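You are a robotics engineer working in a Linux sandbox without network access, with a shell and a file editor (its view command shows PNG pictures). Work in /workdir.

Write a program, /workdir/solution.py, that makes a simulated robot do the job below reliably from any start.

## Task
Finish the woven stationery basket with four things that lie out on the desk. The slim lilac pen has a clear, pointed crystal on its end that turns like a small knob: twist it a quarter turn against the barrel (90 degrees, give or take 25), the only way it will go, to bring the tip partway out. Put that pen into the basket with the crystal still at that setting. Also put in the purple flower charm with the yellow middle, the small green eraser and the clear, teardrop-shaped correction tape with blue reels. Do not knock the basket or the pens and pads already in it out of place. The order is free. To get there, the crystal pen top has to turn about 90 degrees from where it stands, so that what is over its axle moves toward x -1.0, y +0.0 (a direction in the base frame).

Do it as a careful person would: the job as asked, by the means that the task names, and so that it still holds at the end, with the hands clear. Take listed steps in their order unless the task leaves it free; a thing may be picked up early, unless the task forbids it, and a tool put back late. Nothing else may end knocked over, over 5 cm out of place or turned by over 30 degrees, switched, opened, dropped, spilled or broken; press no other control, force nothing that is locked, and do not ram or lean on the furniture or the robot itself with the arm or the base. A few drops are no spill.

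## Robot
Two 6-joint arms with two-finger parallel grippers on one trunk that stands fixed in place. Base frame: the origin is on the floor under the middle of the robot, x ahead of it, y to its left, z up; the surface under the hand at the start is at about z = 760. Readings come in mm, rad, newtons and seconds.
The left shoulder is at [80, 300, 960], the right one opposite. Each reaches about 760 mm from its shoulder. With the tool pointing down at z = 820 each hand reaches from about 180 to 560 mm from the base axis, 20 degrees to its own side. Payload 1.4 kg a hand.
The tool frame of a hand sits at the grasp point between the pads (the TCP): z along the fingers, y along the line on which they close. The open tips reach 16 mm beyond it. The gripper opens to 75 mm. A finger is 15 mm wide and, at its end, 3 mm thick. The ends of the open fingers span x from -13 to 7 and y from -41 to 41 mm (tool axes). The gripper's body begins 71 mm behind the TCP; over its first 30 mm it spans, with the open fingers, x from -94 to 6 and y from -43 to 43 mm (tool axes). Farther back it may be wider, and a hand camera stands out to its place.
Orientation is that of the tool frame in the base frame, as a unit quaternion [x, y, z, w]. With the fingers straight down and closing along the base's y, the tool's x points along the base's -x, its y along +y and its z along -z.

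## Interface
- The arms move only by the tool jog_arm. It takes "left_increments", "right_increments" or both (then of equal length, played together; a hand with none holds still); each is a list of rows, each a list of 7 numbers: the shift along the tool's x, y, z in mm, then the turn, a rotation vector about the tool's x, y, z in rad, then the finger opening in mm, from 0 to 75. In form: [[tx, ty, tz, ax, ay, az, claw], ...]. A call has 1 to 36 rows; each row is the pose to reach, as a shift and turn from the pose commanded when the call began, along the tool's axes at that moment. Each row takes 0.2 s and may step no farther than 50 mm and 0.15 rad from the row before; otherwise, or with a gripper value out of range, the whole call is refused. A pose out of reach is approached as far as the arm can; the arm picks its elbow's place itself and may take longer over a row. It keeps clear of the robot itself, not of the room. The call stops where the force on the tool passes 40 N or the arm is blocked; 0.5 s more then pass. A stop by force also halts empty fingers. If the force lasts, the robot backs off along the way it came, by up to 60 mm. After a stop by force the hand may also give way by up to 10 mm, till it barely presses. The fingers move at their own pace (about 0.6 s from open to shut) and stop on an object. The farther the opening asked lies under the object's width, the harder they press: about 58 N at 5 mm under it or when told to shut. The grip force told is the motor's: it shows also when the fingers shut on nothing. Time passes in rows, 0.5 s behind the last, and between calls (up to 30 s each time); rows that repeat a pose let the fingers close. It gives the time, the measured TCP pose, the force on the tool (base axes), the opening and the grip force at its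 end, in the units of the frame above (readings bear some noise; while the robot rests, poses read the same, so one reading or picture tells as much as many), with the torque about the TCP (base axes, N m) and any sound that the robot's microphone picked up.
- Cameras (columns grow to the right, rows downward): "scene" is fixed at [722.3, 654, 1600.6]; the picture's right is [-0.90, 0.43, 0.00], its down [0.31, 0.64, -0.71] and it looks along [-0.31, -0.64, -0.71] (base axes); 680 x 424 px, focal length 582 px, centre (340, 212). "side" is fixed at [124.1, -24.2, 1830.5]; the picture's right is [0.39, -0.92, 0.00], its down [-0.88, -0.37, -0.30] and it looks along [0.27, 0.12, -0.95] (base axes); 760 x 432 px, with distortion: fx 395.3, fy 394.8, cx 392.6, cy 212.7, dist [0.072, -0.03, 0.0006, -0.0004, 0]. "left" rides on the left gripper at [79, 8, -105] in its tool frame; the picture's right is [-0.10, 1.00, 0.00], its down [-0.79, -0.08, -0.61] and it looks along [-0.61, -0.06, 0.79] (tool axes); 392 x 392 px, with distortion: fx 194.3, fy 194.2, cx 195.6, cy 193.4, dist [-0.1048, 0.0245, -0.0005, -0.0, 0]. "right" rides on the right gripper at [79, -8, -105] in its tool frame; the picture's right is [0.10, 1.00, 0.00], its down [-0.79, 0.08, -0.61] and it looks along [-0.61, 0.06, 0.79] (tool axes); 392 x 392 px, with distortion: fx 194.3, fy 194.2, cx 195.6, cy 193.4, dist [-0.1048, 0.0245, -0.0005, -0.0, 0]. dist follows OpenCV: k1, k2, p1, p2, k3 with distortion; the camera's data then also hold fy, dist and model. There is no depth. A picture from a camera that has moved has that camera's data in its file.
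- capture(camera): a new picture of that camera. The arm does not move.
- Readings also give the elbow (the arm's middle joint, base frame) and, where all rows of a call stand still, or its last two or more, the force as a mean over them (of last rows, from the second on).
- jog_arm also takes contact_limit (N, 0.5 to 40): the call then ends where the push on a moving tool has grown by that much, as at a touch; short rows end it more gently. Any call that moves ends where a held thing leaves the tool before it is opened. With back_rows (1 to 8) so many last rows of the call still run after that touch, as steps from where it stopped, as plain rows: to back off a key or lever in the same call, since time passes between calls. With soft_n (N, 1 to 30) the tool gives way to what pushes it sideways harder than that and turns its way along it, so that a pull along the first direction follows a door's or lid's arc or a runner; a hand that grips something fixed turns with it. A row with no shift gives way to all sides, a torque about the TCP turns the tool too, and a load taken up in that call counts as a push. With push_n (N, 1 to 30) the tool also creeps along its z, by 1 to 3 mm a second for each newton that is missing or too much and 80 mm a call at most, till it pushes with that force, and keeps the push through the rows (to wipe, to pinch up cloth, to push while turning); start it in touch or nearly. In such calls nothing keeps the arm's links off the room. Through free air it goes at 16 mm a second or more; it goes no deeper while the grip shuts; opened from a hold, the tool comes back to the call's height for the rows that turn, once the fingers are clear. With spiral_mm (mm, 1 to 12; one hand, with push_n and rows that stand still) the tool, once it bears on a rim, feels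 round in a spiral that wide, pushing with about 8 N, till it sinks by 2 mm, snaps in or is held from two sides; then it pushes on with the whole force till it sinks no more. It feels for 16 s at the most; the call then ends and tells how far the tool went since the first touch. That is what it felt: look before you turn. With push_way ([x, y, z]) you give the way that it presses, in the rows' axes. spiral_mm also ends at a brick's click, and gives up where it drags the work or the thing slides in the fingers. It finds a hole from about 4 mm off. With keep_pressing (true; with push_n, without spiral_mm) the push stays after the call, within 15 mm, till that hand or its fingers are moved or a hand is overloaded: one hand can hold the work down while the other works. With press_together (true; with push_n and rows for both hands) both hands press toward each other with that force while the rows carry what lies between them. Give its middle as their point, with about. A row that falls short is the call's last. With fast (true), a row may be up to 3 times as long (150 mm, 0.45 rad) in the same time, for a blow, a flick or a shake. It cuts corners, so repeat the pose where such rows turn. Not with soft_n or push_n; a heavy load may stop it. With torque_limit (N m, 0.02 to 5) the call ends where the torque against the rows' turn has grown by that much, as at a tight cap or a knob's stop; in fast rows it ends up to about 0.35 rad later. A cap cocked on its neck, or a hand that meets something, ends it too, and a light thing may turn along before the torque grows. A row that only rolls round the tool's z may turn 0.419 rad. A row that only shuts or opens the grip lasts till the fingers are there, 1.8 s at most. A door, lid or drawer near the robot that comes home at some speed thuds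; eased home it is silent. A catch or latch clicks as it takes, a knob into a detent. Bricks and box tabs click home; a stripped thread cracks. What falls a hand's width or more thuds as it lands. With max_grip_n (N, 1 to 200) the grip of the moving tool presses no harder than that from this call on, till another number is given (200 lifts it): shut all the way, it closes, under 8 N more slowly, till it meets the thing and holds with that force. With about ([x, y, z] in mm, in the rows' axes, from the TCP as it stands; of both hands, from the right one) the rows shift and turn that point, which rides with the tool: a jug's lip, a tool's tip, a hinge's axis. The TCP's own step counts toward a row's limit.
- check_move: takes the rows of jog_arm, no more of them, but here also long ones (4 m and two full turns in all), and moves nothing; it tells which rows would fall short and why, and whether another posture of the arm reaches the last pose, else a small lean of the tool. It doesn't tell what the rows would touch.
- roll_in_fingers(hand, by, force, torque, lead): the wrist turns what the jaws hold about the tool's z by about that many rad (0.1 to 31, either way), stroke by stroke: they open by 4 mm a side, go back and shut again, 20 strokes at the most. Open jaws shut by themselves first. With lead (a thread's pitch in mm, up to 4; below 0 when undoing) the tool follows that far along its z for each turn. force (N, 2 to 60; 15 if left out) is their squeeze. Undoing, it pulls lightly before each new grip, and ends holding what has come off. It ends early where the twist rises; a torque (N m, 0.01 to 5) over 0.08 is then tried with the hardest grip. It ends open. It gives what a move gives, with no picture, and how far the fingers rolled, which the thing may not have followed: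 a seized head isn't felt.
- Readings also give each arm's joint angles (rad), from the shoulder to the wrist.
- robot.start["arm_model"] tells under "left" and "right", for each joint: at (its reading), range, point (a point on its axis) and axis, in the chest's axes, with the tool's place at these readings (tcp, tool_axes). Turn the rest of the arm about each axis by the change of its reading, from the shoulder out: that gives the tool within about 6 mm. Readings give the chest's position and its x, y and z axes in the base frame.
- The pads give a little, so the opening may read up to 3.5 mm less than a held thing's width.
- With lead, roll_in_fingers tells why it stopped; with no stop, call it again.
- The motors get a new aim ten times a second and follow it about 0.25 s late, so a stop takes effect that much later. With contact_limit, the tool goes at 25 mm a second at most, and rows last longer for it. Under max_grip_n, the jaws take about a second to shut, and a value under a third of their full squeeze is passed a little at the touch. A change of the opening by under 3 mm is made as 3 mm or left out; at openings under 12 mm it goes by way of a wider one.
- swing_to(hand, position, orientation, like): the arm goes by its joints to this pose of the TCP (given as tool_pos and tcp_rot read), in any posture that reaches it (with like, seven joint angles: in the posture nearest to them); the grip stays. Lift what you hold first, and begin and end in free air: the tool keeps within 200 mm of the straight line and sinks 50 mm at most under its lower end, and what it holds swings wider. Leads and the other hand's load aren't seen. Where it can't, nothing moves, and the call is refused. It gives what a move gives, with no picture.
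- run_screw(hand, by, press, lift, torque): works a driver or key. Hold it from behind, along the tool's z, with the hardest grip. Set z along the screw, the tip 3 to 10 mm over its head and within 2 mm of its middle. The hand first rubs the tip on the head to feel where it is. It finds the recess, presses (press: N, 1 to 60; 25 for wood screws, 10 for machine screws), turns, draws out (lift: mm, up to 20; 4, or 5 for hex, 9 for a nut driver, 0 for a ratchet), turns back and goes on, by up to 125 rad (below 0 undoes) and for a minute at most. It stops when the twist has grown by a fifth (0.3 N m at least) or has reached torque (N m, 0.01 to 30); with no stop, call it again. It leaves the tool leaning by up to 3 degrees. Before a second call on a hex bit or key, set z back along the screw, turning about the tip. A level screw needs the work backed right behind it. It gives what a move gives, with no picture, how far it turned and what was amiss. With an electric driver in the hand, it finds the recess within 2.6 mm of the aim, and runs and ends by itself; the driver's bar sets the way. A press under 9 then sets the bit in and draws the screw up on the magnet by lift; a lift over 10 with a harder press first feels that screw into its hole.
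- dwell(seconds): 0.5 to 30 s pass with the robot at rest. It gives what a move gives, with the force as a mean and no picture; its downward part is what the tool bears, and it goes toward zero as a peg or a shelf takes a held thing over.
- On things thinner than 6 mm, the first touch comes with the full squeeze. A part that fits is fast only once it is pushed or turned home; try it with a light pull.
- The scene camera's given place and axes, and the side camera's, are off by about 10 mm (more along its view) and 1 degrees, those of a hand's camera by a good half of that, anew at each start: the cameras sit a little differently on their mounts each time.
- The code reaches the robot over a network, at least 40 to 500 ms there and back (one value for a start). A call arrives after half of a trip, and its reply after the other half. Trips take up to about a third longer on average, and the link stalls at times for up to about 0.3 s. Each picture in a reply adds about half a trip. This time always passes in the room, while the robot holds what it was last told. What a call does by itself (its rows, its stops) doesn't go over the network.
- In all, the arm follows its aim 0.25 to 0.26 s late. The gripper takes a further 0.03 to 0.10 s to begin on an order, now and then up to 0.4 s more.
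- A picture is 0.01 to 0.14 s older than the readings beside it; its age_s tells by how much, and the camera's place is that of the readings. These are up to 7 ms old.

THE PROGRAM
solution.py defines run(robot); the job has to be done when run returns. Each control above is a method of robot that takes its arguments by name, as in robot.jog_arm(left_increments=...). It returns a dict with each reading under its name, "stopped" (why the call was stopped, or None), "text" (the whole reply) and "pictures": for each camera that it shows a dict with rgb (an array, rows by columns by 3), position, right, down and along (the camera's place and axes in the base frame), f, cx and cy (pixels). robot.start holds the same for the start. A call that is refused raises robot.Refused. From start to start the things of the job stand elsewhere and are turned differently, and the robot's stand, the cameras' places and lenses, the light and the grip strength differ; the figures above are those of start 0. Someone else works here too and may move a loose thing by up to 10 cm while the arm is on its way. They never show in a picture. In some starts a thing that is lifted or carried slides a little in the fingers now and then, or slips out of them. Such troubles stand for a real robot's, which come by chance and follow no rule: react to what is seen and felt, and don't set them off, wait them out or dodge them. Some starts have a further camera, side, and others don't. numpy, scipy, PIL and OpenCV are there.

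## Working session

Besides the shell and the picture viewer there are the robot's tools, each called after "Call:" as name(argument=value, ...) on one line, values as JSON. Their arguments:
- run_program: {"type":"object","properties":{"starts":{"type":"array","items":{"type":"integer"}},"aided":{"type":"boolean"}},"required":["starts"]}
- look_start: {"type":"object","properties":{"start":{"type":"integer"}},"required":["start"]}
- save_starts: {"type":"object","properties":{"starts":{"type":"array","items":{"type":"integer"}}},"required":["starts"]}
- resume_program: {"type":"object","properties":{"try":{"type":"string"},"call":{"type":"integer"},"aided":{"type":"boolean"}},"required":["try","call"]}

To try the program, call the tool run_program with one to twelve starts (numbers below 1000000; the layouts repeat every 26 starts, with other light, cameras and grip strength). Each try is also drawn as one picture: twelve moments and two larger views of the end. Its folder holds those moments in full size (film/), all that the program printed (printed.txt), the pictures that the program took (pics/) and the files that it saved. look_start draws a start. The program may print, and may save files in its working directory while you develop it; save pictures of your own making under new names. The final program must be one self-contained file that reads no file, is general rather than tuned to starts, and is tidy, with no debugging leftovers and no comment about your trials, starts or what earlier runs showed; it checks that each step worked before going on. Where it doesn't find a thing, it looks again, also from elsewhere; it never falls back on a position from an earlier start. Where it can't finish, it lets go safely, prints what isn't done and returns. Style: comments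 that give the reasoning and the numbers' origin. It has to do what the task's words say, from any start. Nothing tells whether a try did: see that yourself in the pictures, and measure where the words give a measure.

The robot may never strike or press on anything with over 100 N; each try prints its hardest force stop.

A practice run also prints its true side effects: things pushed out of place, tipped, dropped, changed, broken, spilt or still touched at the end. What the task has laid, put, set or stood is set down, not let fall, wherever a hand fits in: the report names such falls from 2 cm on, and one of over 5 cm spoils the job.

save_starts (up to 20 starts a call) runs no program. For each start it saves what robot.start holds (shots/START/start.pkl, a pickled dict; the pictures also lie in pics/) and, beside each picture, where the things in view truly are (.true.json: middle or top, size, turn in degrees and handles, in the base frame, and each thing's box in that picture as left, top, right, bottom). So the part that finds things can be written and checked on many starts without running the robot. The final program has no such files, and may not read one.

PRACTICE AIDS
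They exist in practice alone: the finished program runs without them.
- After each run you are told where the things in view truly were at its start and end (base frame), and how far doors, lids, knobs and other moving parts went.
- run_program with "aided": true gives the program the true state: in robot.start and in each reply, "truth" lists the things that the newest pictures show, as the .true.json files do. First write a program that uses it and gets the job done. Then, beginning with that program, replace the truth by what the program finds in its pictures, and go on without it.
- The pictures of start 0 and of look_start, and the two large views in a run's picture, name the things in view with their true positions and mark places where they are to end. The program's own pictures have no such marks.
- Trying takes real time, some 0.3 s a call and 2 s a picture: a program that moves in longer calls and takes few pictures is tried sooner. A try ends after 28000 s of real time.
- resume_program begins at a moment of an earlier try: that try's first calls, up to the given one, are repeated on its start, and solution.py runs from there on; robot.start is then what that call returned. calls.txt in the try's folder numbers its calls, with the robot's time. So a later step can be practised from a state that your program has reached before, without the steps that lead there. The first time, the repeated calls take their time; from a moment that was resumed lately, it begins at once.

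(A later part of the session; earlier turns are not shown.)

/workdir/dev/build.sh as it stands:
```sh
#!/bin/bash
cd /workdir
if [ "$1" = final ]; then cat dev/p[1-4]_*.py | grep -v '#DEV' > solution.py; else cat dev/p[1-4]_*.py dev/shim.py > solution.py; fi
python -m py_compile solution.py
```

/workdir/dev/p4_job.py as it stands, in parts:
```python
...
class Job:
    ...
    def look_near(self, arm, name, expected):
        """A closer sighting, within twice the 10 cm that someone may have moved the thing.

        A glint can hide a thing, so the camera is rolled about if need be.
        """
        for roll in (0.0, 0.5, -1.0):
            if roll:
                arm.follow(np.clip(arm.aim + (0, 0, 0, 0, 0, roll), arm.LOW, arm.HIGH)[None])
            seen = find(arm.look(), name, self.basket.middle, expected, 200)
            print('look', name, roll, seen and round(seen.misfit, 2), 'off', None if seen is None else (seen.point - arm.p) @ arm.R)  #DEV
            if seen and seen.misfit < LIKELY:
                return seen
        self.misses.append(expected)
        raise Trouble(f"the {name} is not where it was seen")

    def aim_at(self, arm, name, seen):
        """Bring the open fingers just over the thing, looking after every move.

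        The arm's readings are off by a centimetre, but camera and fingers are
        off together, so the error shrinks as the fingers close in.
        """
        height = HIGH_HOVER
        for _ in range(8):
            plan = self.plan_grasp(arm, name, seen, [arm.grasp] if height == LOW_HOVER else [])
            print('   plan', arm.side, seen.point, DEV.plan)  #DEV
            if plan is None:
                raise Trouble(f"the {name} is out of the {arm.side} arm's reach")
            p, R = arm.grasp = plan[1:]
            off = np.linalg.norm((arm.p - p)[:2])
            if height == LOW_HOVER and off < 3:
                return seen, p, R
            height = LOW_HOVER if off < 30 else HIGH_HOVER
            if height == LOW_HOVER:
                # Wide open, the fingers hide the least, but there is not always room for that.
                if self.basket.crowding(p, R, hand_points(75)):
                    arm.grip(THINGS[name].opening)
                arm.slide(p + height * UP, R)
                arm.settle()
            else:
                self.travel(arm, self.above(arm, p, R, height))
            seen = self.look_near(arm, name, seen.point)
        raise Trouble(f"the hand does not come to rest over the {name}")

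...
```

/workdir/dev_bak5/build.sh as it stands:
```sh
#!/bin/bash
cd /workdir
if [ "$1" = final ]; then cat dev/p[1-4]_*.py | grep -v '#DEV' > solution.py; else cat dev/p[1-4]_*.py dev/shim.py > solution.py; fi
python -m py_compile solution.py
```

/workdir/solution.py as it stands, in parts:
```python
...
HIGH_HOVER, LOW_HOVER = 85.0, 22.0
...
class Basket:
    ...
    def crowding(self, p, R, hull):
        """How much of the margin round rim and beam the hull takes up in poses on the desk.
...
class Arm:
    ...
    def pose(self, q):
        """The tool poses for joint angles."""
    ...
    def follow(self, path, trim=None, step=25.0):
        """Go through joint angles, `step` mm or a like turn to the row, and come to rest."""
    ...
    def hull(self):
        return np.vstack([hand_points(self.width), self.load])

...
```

```bash
cd /workdir && python - <<'E'
import sys; sys.path.insert(0,'dev'); from sub import sub
sub('p4_job.py','''        A glint can hide a thing, so the camera is rolled about if need be.
        """
        for roll in (0.0, 0.5, -1.0):
            if roll:
                arm.follow(np.clip(arm.aim + (0, 0, 0, 0, 0, roll), arm.LOW, arm.HIGH)[None])
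''','''        A glint or a finger can hide a thing, so the camera is rolled about if
        need be and if there is room.
        """
        start = arm.aim
        for roll in (0.0, 0.5, -0.5):
            if roll:
                q = np.clip(start + (0, 0, 0, 0, 0, roll), arm.LOW, arm.HIGH)
                if self.basket.crowding(*arm.pose(q), arm.hull()) > 15:
                    continue
                arm.follow(q[None])
''')
sub('p4_job.py','''        height = HIGH_HOVER
        for _ in range(8):
''','''        height, reached = HIGH_HOVER, arm.p
        for _ in range(8):
''')
sub('p4_job.py','off = np.linalg.norm((arm.p - p)[:2])','off = np.linalg.norm((reached - p)[:2])')
sub('p4_job.py','''            seen = self.look_near(arm, name, seen.point)
''','''            reached = arm.p
            seen = self.look_near(arm, name, seen.point)
''')
E
dev/build.sh final; grep -c DEV solution.py; awk 'length>100' solution.py; wc -l solution.py; cp solution.py dev/final_v3.py; diff dev/final_v2.py solution.py
```

```text
0
975 solution.py
54a55,57
> # A turn of the shoulder that raises the hand; over the basket by 700 mm to the rad.
> LIFT = np.array([0.0, -1.0, 0.0, 0.0, 0.0, 0.0])
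> 
106,107c109,110
<     def ground(self, points):
<         """The height of what lies under each point."""
---
>     def ground(self, points, give):
>         """The height of what lies under each point, with rim and beam set back by `give`."""
110,112c113,115
<         radius = np.hypot(dx, dy)
<         # The rim, 840 high at radius 175, is 10 mm thicker here for the arms' errors.
<         height = np.interp(radius, [125, 138, 146, 158, 192, 204, 212, 225],
---
>         radius = np.hypot(dx, dy) + give
>         # The rim, 840 high at radius 175, is 15 mm thicker here for the arms' errors.
>         height = np.interp(radius, [125, 138, 146, 158, 192, 204, 212, 216],
121c124
<         height = np.maximum(height, np.interp(x, [175, 198], [865, DESK]))
---
>         height = np.maximum(height, np.interp(x + give, [180, 186], [865, DESK]))
124c127
<     def clearance(self, p, R, hull):
---
>     def clearance(self, p, R, hull, give=0.0):
127c130,141
<         return (points[..., 2] - self.ground(points)).min(-1)
---
>         return (points[..., 2] - self.ground(points, give)).min(-1)
> 
>     def crowding(self, p, R, hull):
>         """How much of the margin round rim and beam the hull takes up in poses on the desk.
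> 
>         Misread arms can make a free thing seem 20 mm nearer to them than it
>         is, so a pose is only ruled out that far beyond the margin.
>         """
>         crowding = np.inf
>         for give in range(36, -1, -3):
>             crowding = np.where(self.clearance(p, R, hull, give) > -3, give, crowding)
>         return crowding
558c572
<         """Go to these joint angles, arching so as to pass 30 mm over the basket."""
---
>         """Go to these joint angles, arching so as to pass 35 mm over the basket."""
560,571c574,580
<         share = np.linspace(0, 1, 41)[1:, None]
<         for arch in np.arange(0, 0.8, 0.05):
<             path = arm.aim + share * (goal - arm.aim)
<             path[:-1, 1] -= arch * np.sin(np.pi * share[:-1, 0]) ** 0.7
<             if self.basket is None:
<                 break
<             room = self.basket.clearance(*arm.pose(path), arm.hull())
<             if room.min() >= min(30, room[0], room[-1]) - 2:
<                 break
<         else:
<             raise Trouble("there is no clear way past the basket")
<         arm.follow(path)
---
>         share, arches = np.linspace(0, 1, 41)[1:, None], np.arange(0, 0.8, 0.05)
>         bow = np.sin(np.pi * share) ** 0.7 * LIFT
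>         paths = arm.aim + share * (goal - arm.aim) + np.multiply.outer(arches, bow)
>         cost = 200 * arches  # a higher arch has to gain 10 mm in all over the one before
>         if self.basket:
>             cost += np.maximum(35 - self.basket.clearance(*arm.pose(paths), arm.hull()), 0).sum(1)
>         arm.follow(paths[cost.argmin()])
577,583c586,593
<         """Joints for hovering over a grasp, leaning outward where reach demands it."""
<         across = turn(UP, arm.bearing(p)) @ (0, -1, 0)
<         q = arm.joints(p + height * UP, turn(across, np.radians(range(0, 50, 3))) @ R)
<         fits = np.flatnonzero(arm.slack(q) > 0.03)
<         if not len(fits):
<             raise Trouble("there is no room above the grasp")
<         return q[fits[0]]
---
>         """Joints for hovering over a grasp; leaning out for reach, and higher by rim or beam."""
>         R = turn(turn(UP, arm.bearing(p)) @ (0, -1, 0), np.radians(range(0, 50, 3))) @ R
>         for place in p + np.outer(height + np.arange(0, 70, 15), UP):
>             q = arm.joints(place, R)
>             fits = (arm.slack(q) > 0.03) & (self.basket.clearance(place, R, arm.hull()) > 15)
>             if fits.any():
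>                 return q[fits.argmax()]
>         raise Trouble("there is no room above the grasp")
651c661
<     def plan_grasp(self, arm, name, seen):
---
>     def plan_grasp(self, arm, name, seen, kept=()):
653,673c663,686
<         thing, best = THINGS[name], None
<         hull = hand_points(thing.opening)
<         for way, lean in product(range(thing.ways), np.radians(steps(thing.lean, 10))):
<             x = turn(UP, 2 * np.pi * way / thing.ways) @ seen.axis
<             # Leaning about the closing line keeps both tips on the desk.
<             R = frame(-UP, x) @ turn(np.array([0.0, 1.0, 0.0]), lean)
<             p = seen.point + 2 * UP - R @ (0, 0, TIPS - 2)
<             around = np.array([-10 * UP, 25 * UP, 25 * UP + thing.offset * seen.axis])
<             slack = arm.slack(arm.joints(p + around, R)).min()
<             if slack < 0.04 or self.basket.clearance(p, R, hull) < -3:
<                 continue
<             # Best is upright, far from the joints' limits and like the hand's present
<             # pose, so that it does not swap between two grasps from look to look. A
<             # grasp that has failed here before counts as leaning by 12 degrees.
<             repeats = sum(np.linalg.norm(p - p0) < 40 and np.abs(R - R0).max() < 0.12
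<                           for p0, R0 in arm.tried)
<             change = np.linalg.norm(R - arm.R)
<             cost = 3 * abs(lean) + max(0.5 - slack, 0) + 0.15 * change + 0.6 * repeats
<             if best is None or cost < best[0]:
<                 best = cost, p, R
<         return best
---
>         thing = THINGS[name]
>         # Leaning about the closing line keeps both tips on the desk. A thing that
>         # is taken a little askew lines up with the pads as they shut.
>         ways = range(0, 360, 360 // thing.ways)
>         way, skew, lean = np.radians(list(product(ways, steps(20, 20), steps(thing.lean, 10)))).T
>         R = frame(-UP, seen.axis) @ turn(UP, way + skew) @ turn(np.array([0.0, 1.0, 0.0]), lean)
>         p = seen.point + 2 * UP - R @ (0, 0, TIPS - 2)
>         places = np.array([p, p + thing.offset * seen.axis])
>         slack = np.min([arm.slack(arm.joints(places + z * UP, R)) for z in (-10, 25)], (0, 1))
>         crowding = self.basket.crowding(places, R, hand_points(thing.opening)).max(0)
> 
>         def among(poses):
>             return sum((np.linalg.norm(p - p0, axis=1) < 40) & (np.abs(R - R0).max((1, 2)) < 0.12)
>                        for p0, R0 in poses)
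> 
>         # Best is upright, square, free, far from the joints' limits and like the hand's
>         # present pose. A grasp that has failed here before counts as leaning by 12
>         # degrees. A kept one is favoured, so that the hand does not swap from look to look.
>         cost = 3 * np.abs(lean) + 4.5 * np.abs(skew) + crowding / 7 + np.maximum(0.5 - slack, 0)
>         cost += 0.15 * np.linalg.norm(R - arm.R, axis=(1, 2))
>         cost += 0.6 * among(arm.tried) - 1.5 * among(kept)
>         cost[slack < 0.04] = np.inf
>         best = cost.argmin()
>         return (cost[best], p[best], R[best]) if np.isfinite(cost[best]) else None
687c700,701
<         A glint can hide a thing, so the camera is rolled about if need be.
---
>         A glint or a finger can hide a thing, so the camera is rolled about if
>         need be and if there is room.
689c703,704
<         for roll in (0.0, 0.5, -1.0):
---
>         start = arm.aim
>         for roll in (0.0, 0.5, -0.5):
691c706,709
<                 arm.follow(np.clip(arm.aim + (0, 0, 0, 0, 0, roll), arm.LOW, arm.HIGH)[None])
---
>                 q = np.clip(start + (0, 0, 0, 0, 0, roll), arm.LOW, arm.HIGH)
>                 if self.basket.crowding(*arm.pose(q), arm.hull()) > 15:
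>                     continue
>                 arm.follow(q[None])
704c722
<         height = HIGH_HOVER
---
>         height, reached = HIGH_HOVER, arm.p
706c724
<             plan = self.plan_grasp(arm, name, seen)
---
>             plan = self.plan_grasp(arm, name, seen, [arm.grasp] if height == LOW_HOVER else [])
710c728
<             off = np.linalg.norm((arm.p - p)[:2])
---
>             off = np.linalg.norm((reached - p)[:2])
714a733,735
>                 # Wide open, the fingers hide the least, but there is not always room for that.
>                 if self.basket.crowding(p, R, hand_points(75)):
>                     arm.grip(THINGS[name].opening)
718a740
>             reached = arm.p
737c759,760
<         arm.load = np.outer(np.linspace(*thing.ends, 9), seen.axis @ R) + (0, 0, TIPS - 6)
---
>         axis = unit(seen.axis @ R * (1, 0, 1))  # as it lies between the pads
>         arm.load = np.outer(np.linspace(*thing.ends, 9), axis) + (0, 0, TIPS - 6)
860d882
<         lift = np.array([0.0, -1.0, 0.0, 0.0, 0.0, 0.0])  # raises the hand 700 mm to the rad
865c887
<             self.travel(arm, q + 0.15 * lift)
---
>             self.travel(arm, q + 0.15 * LIFT)
870c892
<                 arm.follow(np.linspace(arm.aim, q + 0.06 * lift, 10))
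---
>                 arm.follow(np.linspace(arm.aim, q + 0.06 * LIFT, 10))
872c894
<             arm.follow(np.linspace(arm.aim, q + 0.02 * lift, 10), step=12)
---
>             arm.follow(np.linspace(arm.aim, q + 0.02 * LIFT, 10), step=12)
877c899
<             arm.follow(np.linspace(arm.aim, q + 0.15 * lift, 10))
---
>             arm.follow(np.linspace(arm.aim, q + 0.15 * LIFT, 10))
886c908
<         arm.follow(np.linspace(arm.aim, arm.aim + 0.13 * lift, 10))
---
>         arm.follow(np.linspace(arm.aim, arm.aim + 0.13 * LIFT, 10))
946c968
<         to_do = job.attempt(job.left_out) or set()
---
>         to_do = (job.attempt(job.left_out) or set()) | (set(THINGS) - job.stowed)
950c972
<     for name in sorted(to_do | (set(THINGS) - job.stowed)):
---
>     for name in sorted(to_do):
```

Call:
run_program(starts=[128,129,130,131,132,133,134,135,136,137,138,139])

```text
start 128: the program ran to its end; ended at 442 s after 257 calls; force stops 0; side effects: none; picture: runs/037_start128/film.png
truly, at the start (base frame, mm): lilac crystal pen middle [330.0, -73.0, 764.0], turned 0.0 degrees; crystal pen top middle [331.0, -161.0, 766.0], turned to 0.0 degrees (shut 0.0, open 180.0); woven basket middle [683.0, -5.0, 809.0], turned -90.0 degrees; flower charm middle [481.0, 253.0, 766.0], turned 106.0 degrees; marbled eraser middle [324.0, 393.0, 765.0], turned 163.0 degrees; correction tape middle [285.0, -328.0, 766.0], turned -107.0 degrees; correction tape takeup reel middle [287.0, -329.0, 765.0], turned to -0.0 degrees (shut 0.0, open 360.0); correction tape supply reel middle [269.0, -323.0, 765.0], turned to -0.0 degrees (shut 0.0, open 360.0); order pad middle [585.0, 340.0, 764.0], turned -86.0 degrees; floral pocket mirror middle [541.0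, 155.0, 765.0], turned -130.0 degrees; cream note card middle [540.0, 490.0, 761.0], turned -90.0 degrees; grey floral bag clip lever middle [570.0, 68.0, 781.0], turned to -0.0 degrees (shut 0.0, open 20.0); long marker cap middle [571.0, -68.0, 775.0], turned 83.0 degrees; grey floral bag clip middle [572.0, 70.0, 775.0], turned -55.0 degrees; empty tape core middle [700.0, -300.0, 767.0], turned -90.0 degrees; pink flower magnet middle [638.0, 98.0, 783.0], turned -90.0 degrees
truly, at the end (base frame, mm): lilac crystal pen middle [681.0, -111.0, 783.0], turned -3.0 degrees; crystal pen top middle [680.0, -24.0, 787.0], turned to 93.1 degrees (shut 0.0, open 180.0); woven basket middle [683.0, -5.0, 809.0], turned -90.0 degrees; flower charm middle [655.0, -50.0, 782.0], turned 156.0 degrees; marbled eraser middle [649.0, -31.0, 790.0], turned 143.0 degrees; correction tape middle [699.0, 5.0, 781.0], turned -140.0 degrees; cream note card middle [540.0, 490.0, 761.0], turned -90.0 degrees; order pad middle [585.0, 340.0, 764.0], turned -86.0 degrees; paper flower middle [590.0, 585.0, 760.0], turned -80.0 degrees; floral pocket mirror middle [541.0, 155.0, 765.0], turned -130.0 degrees; green note card middle [640.0, 490.0, 761.0], turned -90.0 degrees; ink pad lid middle [534.0, 680.0, 775.0], turned to -0.0 degrees (shut 0.0, open 178.0); ink pad middle [534.0, 680.0, 767.0], turned -90.0 degrees; blue card offcut middle [610.0, -620.0, 760.0], turned -28.0 degrees; empty tape core middle [700.0, -300.0, 767.0], turned -90.0 degrees; label maker power key middle [737.0, -442.0, 801.0], slid to -0.0 (shut 0.0, open 2.0)
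truly, parts that move: crystal pen top turns from 0 (shut) to 180 (open) degrees: 0 at the start, 0 to 93.1 on the way, 93.1 at the end; correction tape takeup reel turns from 0 (shut) to 360 (open) degrees: -0 at the start, -0 to -0 on the way, 0 at the end; correction tape supply reel turns from 0 (shut) to 360 (open) degrees: -0 at the start, -0 to -0 on the way, 0 at the end; grey floral bag clip lever turns from 0 (shut) to 20 (open) degrees: -0 at the start, -0 to -0 on the way, -0 at the end; ink pad lid turns from 0 (shut) to 178 (open) degrees: -0 at the start, -0 to -0 on the way, -0 at the end; lemon print bag clip lever turns from 0 (shut) to 20 (open) degrees: -0 at the start, -0 to -0 on the way, -0 at the end; biscuit clip lever turns from 0 (shut) to 16 (open) degrees: -0 at the start, -0 to -0 on the way, -0 at the end; tie-dye memo pad cover turns from 0 (shut) to 190 (open) degrees: -0 at the start, -0 to -0 on the way, -0 at the end

start 129: the program ran to its end; ended at 488 s after 258 calls; force stops 0; side effects: none; picture: runs/037_start129/film.png
truly, at the start (base frame, mm): lilac crystal pen middle [330.0, -73.0, 764.0], turned 0.0 degrees; crystal pen top middle [331.0, -161.0, 766.0], turned to 0.0 degrees (shut 0.0, open 180.0); woven basket middle [683.0, -5.0, 809.0], turned -90.0 degrees; flower charm middle [382.0, 51.0, 766.0], turned -18.0 degrees; marbled eraser middle [527.0, 236.0, 765.0], turned 106.0 degrees; correction tape middle [278.0, -331.0, 766.0], turned 152.0 degrees; correction tape supply reel middle [285.0, -316.0, 765.0], turned to -0.0 degrees (shut 0.0, open 360.0); correction tape takeup reel middle [276.0, -333.0, 765.0], turned to 0.0 degrees (shut 0.0, open 360.0); order pad middle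 [585.0, 340.0, 764.0], turned -86.0 degrees; floral pocket mirror middle [541.0, 155.0, 765.0], turned -130.0 degrees; cream note card middle [540.0, 490.0, 761.0], turned -90.0 degrees; long marker cap middle [571.0, -68.0, 775.0], turned 83.0 degrees; grey floral bag clip lever middle [570.0, 68.0, 781.0], turned to -0.0 degrees (shut 0.0, open 20.0); grey floral bag clip middle [572.0, 70.0, 775.0], turned -55.0 degrees; empty tape core middle [700.0, -300.0, 767.0], turned -90.0 degrees; pink flower magnet middle [638.0, 98.0, 783.0], turned -90.0 degrees
truly, at the end (base frame, mm): lilac crystal pen middle [667.0, -90.0, 785.0], turned -177.0 degrees; crystal pen top middle [664.0, -5.0, 803.0], turned to 90.5 degrees (shut 0.0, open 180.0); woven basket middle [683.0, -5.0, 809.0], turned -90.0 degrees; flower charm middle [656.0, -44.0, 782.0], turned 36.0 degrees; marbled eraser middle [649.0, -6.0, 785.0], turned 155.0 degrees; correction tape middle [700.0, 15.0, 783.0], turned -168.0 degrees; cream note card middle [540.0, 490.0, 761.0], turned -90.0 degrees; order pad middle [585.0, 340.0, 764.0], turned -86.0 degrees; paper flower middle [590.0, 585.0, 760.0], turned -80.0 degrees; green note card middle [640.0, 490.0, 761.0], turned -90.0 degrees; floral pocket mirror middle [541.0, 155.0, 765.0], turned -130.0 degrees; ink pad lid middle [534.0, 680.0, 775.0], turned to -0.0 degrees (shut 0.0, open 178.0); ink pad middle [534.0, 680.0, 767.0], turned -90.0 degrees; blue card offcut middle [610.0, -620.0, 760.0], turned -28.0 degrees; empty tape core middle [700.0, -300.0, 767.0], turned -90.0 degrees; label maker power key middle [737.0, -442.0, 801.0], slid to -0.0 (shut 0.0, open 2.0)
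truly, parts that move: crystal pen top turns from 0 (shut) to 180 (open) degrees: 0 at the start, 0 to 90.5 on the way, 90.5 at the end; correction tape supply reel turns from 0 (shut) to 360 (open) degrees: -0 at the start, -0 to -0 on the way, 0 at the end; correction tape takeup reel turns from 0 (shut) to 360 (open) degrees: 0 at the start, 0 to 0 on the way, 0 at the end; grey floral bag clip lever turns from 0 (shut) to 20 (open) degrees: -0 at the start, -0 to -0 on the way, -0 at the end; ink pad lid turns from 0 (shut) to 178 (open) degrees: -0 at the start, -0 to -0 on the way, -0 at the end; lemon print bag clip lever turns from 0 (shut) to 20 (open) degrees: -0 at the start, -0 to -0 on the way, -0 at the end; biscuit clip lever turns from 0 (shut) to 16 (open) degrees: -0 at the start, -0 to -0 on the way, -0 at the end; tie-dye memo pad cover turns from 0 (shut) to 190 (open) degrees: -0 at the start, -0 to -0 on the way, -0 at the end

start 130: the program ran to its end; ended at 479 s after 284 calls; force stops 0; side effects: none; picture: runs/037_start130/film.png
truly, at the start (base frame, mm): lilac crystal pen middle [330.0, -23.0, 764.0], turned 0.0 degrees; crystal pen top middle [331.0, -111.0, 766.0], turned to 0.0 degrees (shut 0.0, open 180.0); woven basket middle [683.0, 45.0, 809.0], turned -90.0 degrees; flower charm middle [303.0, 321.0, 766.0], turned -164.0 degrees; marbled eraser middle [233.0, 302.0, 765.0], turned -163.0 degrees; correction tape middle [397.0, -177.0, 766.0], turned -134.0 degrees; correction tape takeup reel middle [398.0, -179.0, 765.0], turned to 0.0 degrees (shut 0.0, open 360.0); correction tape supply reel middle [385.0, -166.0, 765.0], turned to 0.0 degrees (shut 0.0, open 360.0); floral pocket mirror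 middle [541.0, 205.0, 765.0], turned -130.0 degrees; order pad middle [585.0, 390.0, 764.0], turned -86.0 degrees; grey floral bag clip lever middle [570.0, 118.0, 781.0], turned to -0.0 degrees (shut 0.0, open 20.0); grey floral bag clip middle [572.0, 120.0, 775.0], turned -55.0 degrees; cream note card middle [540.0, 540.0, 761.0], turned -90.0 degrees; lemon print bag clip lever middle [577.0, 82.0, 781.0], turned to -0.0 degrees (shut 0.0, open 20.0); pink flower magnet middle [638.0, 148.0, 783.0], turned -90.0 degrees; lemon print bag clip middle [580.0, 83.0, 775.0], turned -69.0 degrees
truly, at the end (base frame, mm): lilac crystal pen middle [599.0, 13.0, 780.0], turned 132.0 degrees; crystal pen top middle [671.0, 60.0, 801.0], turned to 94.4 degrees (shut 0.0, open 180.0); woven basket middle [683.0, 45.0, 809.0], turned -90.0 degrees; flower charm middle [650.0, 60.0, 781.0], turned -124.0 degrees; marbled eraser middle [705.0, 59.0, 784.0], turned 128.0 degrees; correction tape middle [697.0, -15.0, 783.0], turned 47.0 degrees; order pad middle [585.0, 390.0, 764.0], turned -86.0 degrees; cream note card middle [540.0, 540.0, 761.0], turned -90.0 degrees; floral pocket mirror middle [541.0, 205.0, 765.0], turned -130.0 degrees; blue card offcut middle [610.0, -570.0, 760.0], turned -28.0 degrees; green note card middle [640.0, 540.0, 761.0], turned -90.0 degrees; paper flower middle [590.0, 635.0, 760.0], turned -80.0 degrees; grey floral bag clip lever middle [569.0, 118.0, 781.0], turned to -0.0 degrees (shut 0.0, open 20.0); box lid middle [570.0, -710.0, 857.0], turned -90.0 degrees; grey floral bag clip middle [571.0, 120.0, 775.0], turned -55.0 degrees; gift box middle [570.0, -710.0, 808.0], turned -90.0 degrees
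truly, parts that move: crystal pen top turns from 0 (shut) to 180 (open) degrees: 0 at the start, 0 to 94.4 on the way, 94.4 at the end; correction tape takeup reel turns from 0 (shut) to 360 (open) degrees: 0 at the start, 0 to 0 on the way, -0 at the end; correction tape supply reel turns from 0 (shut) to 360 (open) degrees: 0 at the start, 0 to 0 on the way, -0 at the end; grey floral bag clip lever turns from 0 (shut) to 20 (open) degrees: -0 at the start, -0 to -0 on the way, -0 at the end; lemon print bag clip lever turns from 0 (shut) to 20 (open) degrees: -0 at the start, -0 to -0 on the way, -0 at the end; label maker power key slides from 0 (shut) to 2 (open) mm: -0 at the start, -0 to -0 on the way, -0 at the end; biscuit clip lever turns from 0 (shut) to 16 (open) degrees: -0 at the start, -0 to -0 on the way, -0 at the end; ink pad lid turns from 0 (shut) to 178 (open) degrees: -0 at the start, -0 to -0 on the way, -0 at the end

start 131: the program ran to its end; ended at 473 s after 257 calls; force stops 0; side effects: none; picture: runs/037_start131/film.png
truly, at the start (base frame, mm): lilac crystal pen middle [380.0, -123.0, 764.0], turned 0.0 degrees; crystal pen top middle [381.0, -211.0, 766.0], turned to 0.0 degrees (shut 0.0, open 180.0); woven basket middle [733.0, -55.0, 809.0], turned -90.0 degrees; flower charm middle [346.0, 139.0, 766.0], turned -50.0 degrees; marbled eraser middle [368.0, 222.0, 765.0], turned -150.0 degrees; correction tape middle [378.0, -339.0, 766.0], turned 71.0 degrees; correction tape takeup reel middle [376.0, -338.0, 765.0], turned to -0.0 degrees (shut 0.0, open 360.0); correction tape supply reel middle [394.0, -345.0, 765.0], turned to -0.0 degrees (shut 0.0, open 360.0); order pad middle [635.0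, 290.0, 764.0], turned -86.0 degrees; cream note card middle [590.0, 440.0, 761.0], turned -90.0 degrees; floral pocket mirror middle [591.0, 105.0, 765.0], turned -130.0 degrees; long marker cap middle [621.0, -118.0, 775.0], turned 83.0 degrees; white pencil middle [675.0, -113.0, 774.0], turned 83.0 degrees; green note card middle [690.0, 440.0, 761.0], turned -90.0 degrees; black twin marker middle [686.0, -126.0, 775.0], turned 83.0 degrees; paper flower middle [640.0, 535.0, 760.0], turned -80.0 degrees
truly, at the end (base frame, mm): lilac crystal pen middle [666.0, -83.0, 786.0], turned 26.0 degrees; crystal pen top middle [705.0, -162.0, 784.0], turned to 90.1 degrees (shut 0.0, open 180.0); woven basket middle [728.0, -55.0, 809.0], turned -89.0 degrees; flower charm middle [708.0, -45.0, 781.0], turned -50.0 degrees; marbled eraser middle [684.0, -40.0, 785.0], turned 7.0 degrees; correction tape middle [706.0, -107.0, 787.0], turned -166.0 degrees; cream note card middle [590.0, 440.0, 761.0], turned -90.0 degrees; order pad middle [635.0, 290.0, 764.0], turned -86.0 degrees; ink pad lid middle [584.0, 630.0, 775.0], turned to -0.0 degrees (shut 0.0, open 178.0); paper flower middle [640.0, 535.0, 760.0], turned -80.0 degrees; ink pad middle [584.0, 630.0, 767.0], turned -90.0 degrees; green note card middle [690.0, 440.0, 761.0], turned -90.0 degrees; floral pocket mirror middle [591.0, 105.0, 765.0], turned -130.0 degrees; long marker cap middle [626.0, -118.0, 775.0], turned 84.0 degrees
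truly, parts that move: crystal pen top turns from 0 (shut) to 180 (open) degrees: 0 at the start, 0 to 90.1 on the way, 90.1 at the end; correction tape takeup reel turns from 0 (shut) to 360 (open) degrees: -0 at the start, -0 to -0 on the way, 0 at the end; correction tape supply reel turns from 0 (shut) to 360 (open) degrees: -0 at the start, -0 to -0 on the way, 0 at the end; ink pad lid turns from 0 (shut) to 178 (open) degrees: -0 at the start, -0 to -0 on the way, -0 at the end; grey floral bag clip lever turns from 0 (shut) to 20 (open) degrees: -0 at the start, -0 to -0 on the way, -0 at the end; lemon print bag clip lever turns from 0 (shut) to 20 (open) degrees: -0 at the start, -0 to -0 on the way, -0 at the end; tie-dye memo pad cover turns from 0 (shut) to 190 (open) degrees: -0 at the start, -0 to -0 on the way, -0 at the end; label maker power key slides from 0 (shut) to 2 (open) mm: -0 at the start, -0 to -0 on the way, -0 at the end

start 132: the program ran to its end; ended at 493 s after 259 calls; force stops 0; side effects: none; picture: runs/037_start132/film.png
truly, at the start (base frame, mm): lilac crystal pen middle [330.0, -73.0, 764.0], turned 0.0 degrees; crystal pen top middle [331.0, -161.0, 766.0], turned to 0.0 degrees (shut 0.0, open 180.0); woven basket middle [683.0, -5.0, 809.0], turned -90.0 degrees; flower charm middle [413.0, 100.0, 766.0], turned -6.0 degrees; marbled eraser middle [363.0, 289.0, 765.0], turned 91.0 degrees; correction tape middle [298.0, -381.0, 766.0], turned 145.0 degrees; correction tape supply reel middle [307.0, -367.0, 765.0], turned to -0.0 degrees (shut 0.0, open 360.0); correction tape takeup reel middle [297.0, -382.0, 765.0], turned to -0.0 degrees (shut 0.0, open 360.0); order pad middle [585.0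, 340.0, 764.0], turned -86.0 degrees; floral pocket mirror middle [541.0, 155.0, 765.0], turned -130.0 degrees; cream note card middle [540.0, 490.0, 761.0], turned -90.0 degrees; grey floral bag clip lever middle [570.0, 68.0, 781.0], turned to -0.0 degrees (shut 0.0, open 20.0); long marker cap middle [571.0, -68.0, 775.0], turned 83.0 degrees; grey floral bag clip middle [572.0, 70.0, 775.0], turned -55.0 degrees; empty tape core middle [700.0, -300.0, 767.0], turned -90.0 degrees; pink flower magnet middle [638.0, 98.0, 783.0], turned -90.0 degrees
truly, at the end (base frame, mm): lilac crystal pen middle [672.0, -103.0, 783.0], turned -4.0 degrees; crystal pen top middle [684.0, -16.0, 787.0], turned to 88.5 degrees (shut 0.0, open 180.0); woven basket middle [683.0, -5.0, 809.0], turned -90.0 degrees; flower charm middle [648.0, -45.0, 782.0], turned 128.0 degrees; marbled eraser middle [639.0, -5.0, 785.0], turned 152.0 degrees; correction tape middle [706.0, 3.0, 783.0], turned -162.0 degrees; cream note card middle [540.0, 490.0, 761.0], turned -90.0 degrees; order pad middle [585.0, 340.0, 764.0], turned -86.0 degrees; paper flower middle [590.0, 585.0, 760.0], turned -80.0 degrees; floral pocket mirror middle [541.0, 155.0, 765.0], turned -130.0 degrees; green note card middle [640.0, 490.0, 761.0], turned -90.0 degrees; ink pad lid middle [534.0, 680.0, 775.0], turned to -0.0 degrees (shut 0.0, open 178.0); ink pad middle [534.0, 680.0, 767.0], turned -90.0 degrees; blue card offcut middle [610.0, -620.0, 760.0], turned -28.0 degrees; empty tape core middle [700.0, -300.0, 767.0], turned -90.0 degrees; label maker power key middle [737.0, -442.0, 801.0], slid to -0.0 (shut 0.0, open 2.0)
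truly, parts that move: crystal pen top turns from 0 (shut) to 180 (open) degrees: 0 at the start, 0 to 88.5 on the way, 88.5 at the end; correction tape supply reel turns from 0 (shut) to 360 (open) degrees: -0 at the start, -0.1 to -0 on the way, -0.1 at the end; correction tape takeup reel turns from 0 (shut) to 360 (open) degrees: -0 at the start, -0 to -0 on the way, 0 at the end; grey floral bag clip lever turns from 0 (shut) to 20 (open) degrees: -0 at the start, -0 to -0 on the way, -0 at the end; ink pad lid turns from 0 (shut) to 178 (open) degrees: -0 at the start, -0 to -0 on the way, -0 at the end; lemon print bag clip lever turns from 0 (shut) to 20 (open) degrees: -0 at the start, -0 to -0 on the way, -0 at the end; biscuit clip lever turns from 0 (shut) to 16 (open) degrees: -0 at the start, -0 to -0 on the way, -0 at the end; rainbow pocket notebook cover turns from 0 (shut) to 175 (open) degrees: -0 at the start, -0 to -0 on the way, -0 at the end

start 133: the program ran to its end; ended at 464 s after 276 calls; force stops 0; side effects: none; picture: runs/037_start133/film.png
truly, at the start (base frame, mm): lilac crystal pen middle [380.0, -123.0, 764.0], turned 0.0 degrees; crystal pen top middle [381.0, -211.0, 766.0], turned to 0.0 degrees (shut 0.0, open 180.0); woven basket middle [733.0, -55.0, 809.0], turned -90.0 degrees; flower charm middle [315.0, 45.0, 766.0], turned 166.0 degrees; marbled eraser middle [519.0, 318.0, 765.0], turned -25.0 degrees; correction tape middle [458.0, -453.0, 766.0], turned -155.0 degrees; correction tape supply reel middle [450.0, -438.0, 765.0], turned to -0.0 degrees (shut 0.0, open 360.0); correction tape takeup reel middle [458.0, -455.0, 765.0], turned to -0.0 degrees (shut 0.0, open 360.0);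 cream note card middle [590.0, 440.0, 761.0], turned -90.0 degrees; order pad middle [635.0, 290.0, 764.0], turned -86.0 degrees; floral pocket mirror middle [591.0, 105.0, 765.0], turned -130.0 degrees; long marker cap middle [621.0, -118.0, 775.0], turned 83.0 degrees; white pencil middle [675.0, -113.0, 774.0], turned 83.0 degrees; green note card middle [690.0, 440.0, 761.0], turned -90.0 degrees; black twin marker middle [686.0, -126.0, 775.0], turned 83.0 degrees; paper flower middle [640.0, 535.0, 760.0], turned -80.0 degrees
truly, at the end (base frame, mm): lilac crystal pen middle [648.0, -66.0, 786.0], turned 79.0 degrees; crystal pen top middle [707.0, -131.0, 784.0], turned to 89.5 degrees (shut 0.0, open 180.0); woven basket middle [718.0, -49.0, 809.0], turned -91.0 degrees; flower charm middle [690.0, -24.0, 776.0], turned 123.0 degrees; marbled eraser middle [675.0, -43.0, 787.0], turned 139.0 degrees; correction tape middle [708.0, -84.0, 784.0], turned 47.0 degrees; cream note card middle [590.0, 440.0, 761.0], turned -90.0 degrees; order pad middle [635.0, 290.0, 764.0], turned -86.0 degrees; green note card middle [690.0, 440.0, 761.0], turned -90.0 degrees; floral pocket mirror middle [588.0, 108.0, 765.0], turned -134.0 degrees; long marker cap middle [605.0, -110.0, 775.0], turned 82.0 degrees
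truly, parts that move: crystal pen top turns from 0 (shut) to 180 (open) degrees: 0 at the start, 0 to 89.5 on the way, 89.5 at the end; correction tape supply reel turns from 0 (shut) to 360 (open) degrees: -0 at the start, -0 to -0 on the way, 0 at the end; correction tape takeup reel turns from 0 (shut) to 360 (open) degrees: -0 at the start, -0 to -0 on the way, 0 at the end; ink pad lid turns from 0 (shut) to 178 (open) degrees: -0 at the start, -0 to -0 on the way, -0 at the end; grey floral bag clip lever turns from 0 (shut) to 20 (open) degrees: -0 at the start, -0 to -0 on the way, -0 at the end; lemon print bag clip lever turns from 0 (shut) to 20 (open) degrees: -0 at the start, -0 to -0 on the way, -0 at the end; label maker power key slides from 0 (shut) to 2 (open) mm: -0 at the start, -0 to -0 on the way, -0 at the end; label maker print key slides from 0 (shut) to 2 (open) mm: -0 at the start, -0 to -0 on the way, -0 at the end

start 134: the program ran to its end; ended at 518 s after 261 calls; force stops 0; side effects: none; picture: runs/037_start134/film.png
truly, at the start (base frame, mm): lilac crystal pen middle [380.0, -73.0, 764.0], turned 0.0 degrees; crystal pen top middle [381.0, -161.0, 766.0], turned to 0.0 degrees (shut 0.0, open 180.0); woven basket middle [733.0, -5.0, 809.0], turned -90.0 degrees; flower charm middle [393.0, 236.0, 766.0], turned -97.0 degrees; marbled eraser middle [359.0, 310.0, 765.0], turned 172.0 degrees; correction tape middle [317.0, -379.0, 766.0], turned 12.0 degrees; correction tape takeup reel middle [317.0, -377.0, 765.0], turned to -0.0 degrees (shut 0.0, open 360.0); correction tape supply reel middle [321.0, -396.0, 765.0], turned to -0.0 degrees (shut 0.0, open 360.0); order pad middle [635.0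, 340.0, 764.0], turned -86.0 degrees; floral pocket mirror middle [591.0, 155.0, 765.0], turned -130.0 degrees; cream note card middle [590.0, 490.0, 761.0], turned -90.0 degrees; grey floral bag clip lever middle [620.0, 68.0, 781.0], turned to -0.0 degrees (shut 0.0, open 20.0); long marker cap middle [621.0, -68.0, 775.0], turned 83.0 degrees; grey floral bag clip middle [622.0, 70.0, 775.0], turned -55.0 degrees; lemon print bag clip lever middle [627.0, 32.0, 781.0], turned to -0.0 degrees (shut 0.0, open 20.0); pink flower magnet middle [688.0, 98.0, 783.0], turned -90.0 degrees
truly, at the end (base frame, mm): lilac crystal pen middle [643.0, -43.0, 784.0], turned -120.0 degrees; crystal pen top middle [706.0, -105.0, 785.0], turned to 91.8 degrees (shut 0.0, open 180.0); woven basket middle [733.0, -5.0, 809.0], turned -90.0 degrees; flower charm middle [718.0, -56.0, 781.0], turned -31.0 degrees; marbled eraser middle [694.0, -43.0, 784.0], turned 149.0 degrees; correction tape middle [747.0, 8.0, 775.0], turned -150.0 degrees; cream note card middle [590.0, 490.0, 761.0], turned -90.0 degrees; order pad middle [635.0, 340.0, 764.0], turned -86.0 degrees; floral pocket mirror middle [591.0, 155.0, 765.0], turned -130.0 degrees; paper flower middle [640.0, 585.0, 760.0], turned -80.0 degrees; green note card middle [690.0, 490.0, 761.0], turned -90.0 degrees; ink pad lid middle [584.0, 680.0, 775.0], turned to -0.0 degrees (shut 0.0, open 178.0); ink pad middle [584.0, 680.0, 767.0], turned -90.0 degrees; blue card offcut middle [660.0, -620.0, 760.0], turned -28.0 degrees
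truly, parts that move: crystal pen top turns from 0 (shut) to 180 (open) degrees: 0 at the start, 0 to 91.8 on the way, 91.8 at the end; correction tape takeup reel turns from 0 (shut) to 360 (open) degrees: -0 at the start, -0 to -0 on the way, 0 at the end; correction tape supply reel turns from 0 (shut) to 360 (open) degrees: -0 at the start, -0 to 0.9 on the way, 0.9 at the end; grey floral bag clip lever turns from 0 (shut) to 20 (open) degrees: -0 at the start, -0 to -0 on the way, -0 at the end; lemon print bag clip lever turns from 0 (shut) to 20 (open) degrees: -0 at the start, -0 to -0 on the way, -0 at the end; ink pad lid turns from 0 (shut) to 178 (open) degrees: -0 at the start, -0 to -0 on the way, -0 at the end; tie-dye memo pad cover turns from 0 (shut) to 190 (open) degrees: -0 at the start, -0 to -0 on the way, -0 at the end; label maker power key slides from 0 (shut) to 2 (open) mm: -0 at the start, -0 to -0 on the way, -0 at the end

start 135: the program ran to its end; ended at 469 s after 260 calls; force stops 0; side effects: none; picture: runs/037_start135/film.png
truly, at the start (base frame, mm): lilac crystal pen middle [330.0, -73.0, 764.0], turned 0.0 degrees; crystal pen top middle [331.0, -161.0, 766.0], turned to 0.0 degrees (shut 0.0, open 180.0); woven basket middle [683.0, -5.0, 809.0], turned -90.0 degrees; flower charm middle [307.0, 184.0, 766.0], turned 171.0 degrees; marbled eraser middle [375.0, 364.0, 765.0], turned 154.0 degrees; correction tape middle [433.0, -319.0, 766.0], turned -119.0 degrees; correction tape supply reel middle [418.0, -311.0, 765.0], turned to -0.0 degrees (shut 0.0, open 360.0); correction tape takeup reel middle [434.0, -320.0, 765.0], turned to -0.0 degrees (shut 0.0, open 360.0); order pad middle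 [585.0, 340.0, 764.0], turned -86.0 degrees; floral pocket mirror middle [541.0, 155.0, 765.0], turned -130.0 degrees; cream note card middle [540.0, 490.0, 761.0], turned -90.0 degrees; grey floral bag clip lever middle [570.0, 68.0, 781.0], turned to -0.0 degrees (shut 0.0, open 20.0); long marker cap middle [571.0, -68.0, 775.0], turned 83.0 degrees; grey floral bag clip middle [572.0, 70.0, 775.0], turned -55.0 degrees; empty tape core middle [700.0, -300.0, 767.0], turned -90.0 degrees; pink flower magnet middle [638.0, 98.0, 783.0], turned -90.0 degrees
truly, at the end (base frame, mm): lilac crystal pen middle [668.0, -95.0, 785.0], turned -171.0 degrees; crystal pen top middle [652.0, -10.0, 801.0], turned to 89.1 degrees (shut 0.0, open 180.0); woven basket middle [683.0, -5.0, 809.0], turned -90.0 degrees; flower charm middle [663.0, -43.0, 782.0], turned -161.0 degrees; marbled eraser middle [655.0, -4.0, 785.0], turned 153.0 degrees; correction tape middle [686.0, 8.0, 782.0], turned -159.0 degrees; cream note card middle [540.0, 490.0, 761.0], turned -90.0 degrees; order pad middle [585.0, 340.0, 764.0], turned -86.0 degrees; floral pocket mirror middle [541.0, 155.0, 765.0], turned -130.0 degrees; green note card middle [640.0, 490.0, 761.0], turned -90.0 degrees; blue card offcut middle [610.0, -620.0, 760.0], turned -28.0 degrees; empty tape core middle [700.0, -300.0, 767.0], turned -90.0 degrees; label maker power key middle [737.0, -442.0, 801.0], slid to -0.0 (shut 0.0, open 2.0); grey floral bag clip lever middle [569.0, 68.0, 781.0], turned to -0.0 degrees (shut 0.0, open 20.0); long marker cap middle [571.0, -70.0, 775.0], turned 83.0 degrees; label maker print key middle [737.0, -498.0, 801.0], slid to -0.0 (shut 0.0, open 2.0)
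truly, parts that move: crystal pen top turns from 0 (shut) to 180 (open) degrees: 0 at the start, 0 to 89.1 on the way, 89.1 at the end; correction tape supply reel turns from 0 (shut) to 360 (open) degrees: -0 at the start, -0 to -0 on the way, -0 at the end; correction tape takeup reel turns from 0 (shut) to 360 (open) degrees: -0 at the start, -0 to -0 on the way, -0 at the end; grey floral bag clip lever turns from 0 (shut) to 20 (open) degrees: -0 at the start, -0 to -0 on the way, -0 at the end; ink pad lid turns from 0 (shut) to 178 (open) degrees: -0 at the start, -0 to -0 on the way, -0 at the end; lemon print bag clip lever turns from 0 (shut) to 20 (open) degrees: -0 at the start, -0 to -0 on the way, -0 at the end; label maker power key slides from 0 (shut) to 2 (open) mm: -0 at the start, -0 to -0 on the way, -0 at the end; biscuit clip lever turns from 0 (shut) to 16 (open) degrees: -0 at the start, -0 to -0 on the way, -0 at the end

start 136: the program ran to its end; ended at 437 s after 249 calls; force stops 0; side effects: none; picture: runs/037_start136/film.png
truly, at the start (base frame, mm): lilac crystal pen middle [330.0, -73.0, 764.0], turned 0.0 degrees; crystal pen top middle [331.0, -161.0, 766.0], turned to 0.0 degrees (shut 0.0, open 180.0); woven basket middle [683.0, -5.0, 809.0], turned -90.0 degrees; flower charm middle [286.0, 86.0, 766.0], turned 87.0 degrees; marbled eraser middle [397.0, 274.0, 765.0], turned 163.0 degrees; correction tape middle [426.0, -418.0, 766.0], turned -140.0 degrees; correction tape supply reel middle [415.0, -405.0, 765.0], turned to -0.0 degrees (shut 0.0, open 360.0); correction tape takeup reel middle [427.0, -419.0, 765.0], turned to -0.0 degrees (shut 0.0, open 360.0); order pad middle [585.0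, 340.0, 764.0], turned -86.0 degrees; floral pocket mirror middle [541.0, 155.0, 765.0], turned -130.0 degrees; cream note card middle [540.0, 490.0, 761.0], turned -90.0 degrees; long marker cap middle [571.0, -68.0, 775.0], turned 83.0 degrees; grey floral bag clip lever middle [570.0, 68.0, 781.0], turned to -0.0 degrees (shut 0.0, open 20.0); grey floral bag clip middle [572.0, 70.0, 775.0], turned -55.0 degrees; empty tape core middle [700.0, -300.0, 767.0], turned -90.0 degrees; pink flower magnet middle [638.0, 98.0, 783.0], turned -90.0 degrees
truly, at the end (base frame, mm): lilac crystal pen middle [693.0, -106.0, 785.0], turned 157.0 degrees; crystal pen top middle [728.0, -26.0, 784.0], turned to 94.2 degrees (shut 0.0, open 180.0); woven basket middle [683.0, -5.0, 809.0], turned -90.0 degrees; flower charm middle [645.0, 21.0, 778.0], turned 83.0 degrees; marbled eraser middle [640.0, -13.0, 793.0], turned 147.0 degrees; correction tape middle [671.0, -44.0, 783.0], turned 54.0 degrees; cream note card middle [540.0, 490.0, 761.0], turned -90.0 degrees; order pad middle [585.0, 340.0, 764.0], turned -86.0 degrees; paper flower middle [590.0, 585.0, 760.0], turned -80.0 degrees; floral pocket mirror middle [541.0, 155.0, 765.0], turned -130.0 degrees; green note card middle [640.0, 490.0, 761.0], turned -90.0 degrees; ink pad lid middle [534.0, 680.0, 775.0], turned to -0.0 degrees (shut 0.0, open 178.0); ink pad middle [534.0, 680.0, 767.0], turned -90.0 degrees; blue card offcut middle [610.0, -620.0, 760.0], turned -28.0 degrees; empty tape core middle [700.0, -300.0, 767.0], turned -90.0 degrees; label maker power key middle [737.0, -442.0, 801.0], slid to -0.0 (shut 0.0, open 2.0)
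truly, parts that move: crystal pen top turns from 0 (shut) to 180 (open) degrees: 0 at the start, 0 to 94.2 on the way, 94.2 at the end; correction tape supply reel turns from 0 (shut) to 360 (open) degrees: -0 at the start, -0 to -0 on the way, -0 at the end; correction tape takeup reel turns from 0 (shut) to 360 (open) degrees: -0 at the start, -0 to -0 on the way, -0 at the end; grey floral bag clip lever turns from 0 (shut) to 20 (open) degrees: -0 at the start, -0 to -0 on the way, -0 at the end; ink pad lid turns from 0 (shut) to 178 (open) degrees: -0 at the start, -0 to -0 on the way, -0 at the end; lemon print bag clip lever turns from 0 (shut) to 20 (open) degrees: -0 at the start, -0 to -0 on the way, -0 at the end; biscuit clip lever turns from 0 (shut) to 16 (open) degrees: -0 at the start, -0 to -0 on the way, -0 at the end; label maker power key slides from 0 (shut) to 2 (open) mm: -0 at the start, -0 to -0 on the way, -0 at the end

start 137: the program ran to its end; ended at 452 s after 265 calls; force stops 0; side effects: none; picture: runs/037_start137/film.png
truly, at the start (base frame, mm): lilac crystal pen middle [330.0, -73.0, 764.0], turned 0.0 degrees; crystal pen top middle [331.0, -161.0, 766.0], turned to 0.0 degrees (shut 0.0, open 180.0); woven basket middle [683.0, -5.0, 809.0], turned -90.0 degrees; flower charm middle [417.0, 62.0, 766.0], turned -173.0 degrees; marbled eraser middle [437.0, 173.0, 765.0], turned -57.0 degrees; correction tape middle [366.0, -421.0, 766.0], turned -98.0 degrees; correction tape takeup reel middle [368.0, -422.0, 765.0], turned to -0.0 degrees (shut 0.0, open 360.0); correction tape supply reel middle [349.0, -419.0, 765.0], turned to -0.0 degrees (shut 0.0, open 360.0); order pad middle [585.0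, 340.0, 764.0], turned -86.0 degrees; floral pocket mirror middle [541.0, 155.0, 765.0], turned -130.0 degrees; cream note card middle [540.0, 490.0, 761.0], turned -90.0 degrees; grey floral bag clip lever middle [570.0, 68.0, 781.0], turned to -0.0 degrees (shut 0.0, open 20.0); long marker cap middle [571.0, -68.0, 775.0], turned 83.0 degrees; grey floral bag clip middle [572.0, 70.0, 775.0], turned -55.0 degrees; empty tape core middle [700.0, -300.0, 767.0], turned -90.0 degrees; pink flower magnet middle [638.0, 98.0, 783.0], turned -90.0 degrees
truly, at the end (base frame, mm): lilac crystal pen middle [649.0, -99.0, 783.0], turned 176.0 degrees; crystal pen top middle [649.0, -13.0, 800.0], turned to 91.9 degrees (shut 0.0, open 180.0); woven basket middle [683.0, -5.0, 809.0], turned -90.0 degrees; flower charm middle [634.0, -48.0, 778.0], turned -16.0 degrees; marbled eraser middle [645.0, -11.0, 787.0], turned -36.0 degrees; correction tape middle [699.0, 15.0, 780.0], turned -163.0 degrees; cream note card middle [540.0, 490.0, 761.0], turned -90.0 degrees; order pad middle [585.0, 340.0, 764.0], turned -86.0 degrees; floral pocket mirror middle [541.0, 155.0, 765.0], turned -130.0 degrees; green note card middle [640.0, 490.0, 761.0], turned -90.0 degrees; blue card offcut middle [610.0, -620.0, 760.0], turned -28.0 degrees; empty tape core middle [700.0, -300.0, 767.0], turned -90.0 degrees; long marker cap middle [569.0, -82.0, 775.0], turned 89.0 degrees; label maker power key middle [737.0, -442.0, 801.0], slid to -0.0 (shut 0.0, open 2.0); grey floral bag clip lever middle [569.0, 68.0, 781.0], turned to -0.0 degrees (shut 0.0, open 20.0); label maker print key middle [737.0, -498.0, 801.0], slid to -0.0 (shut 0.0, open 2.0)
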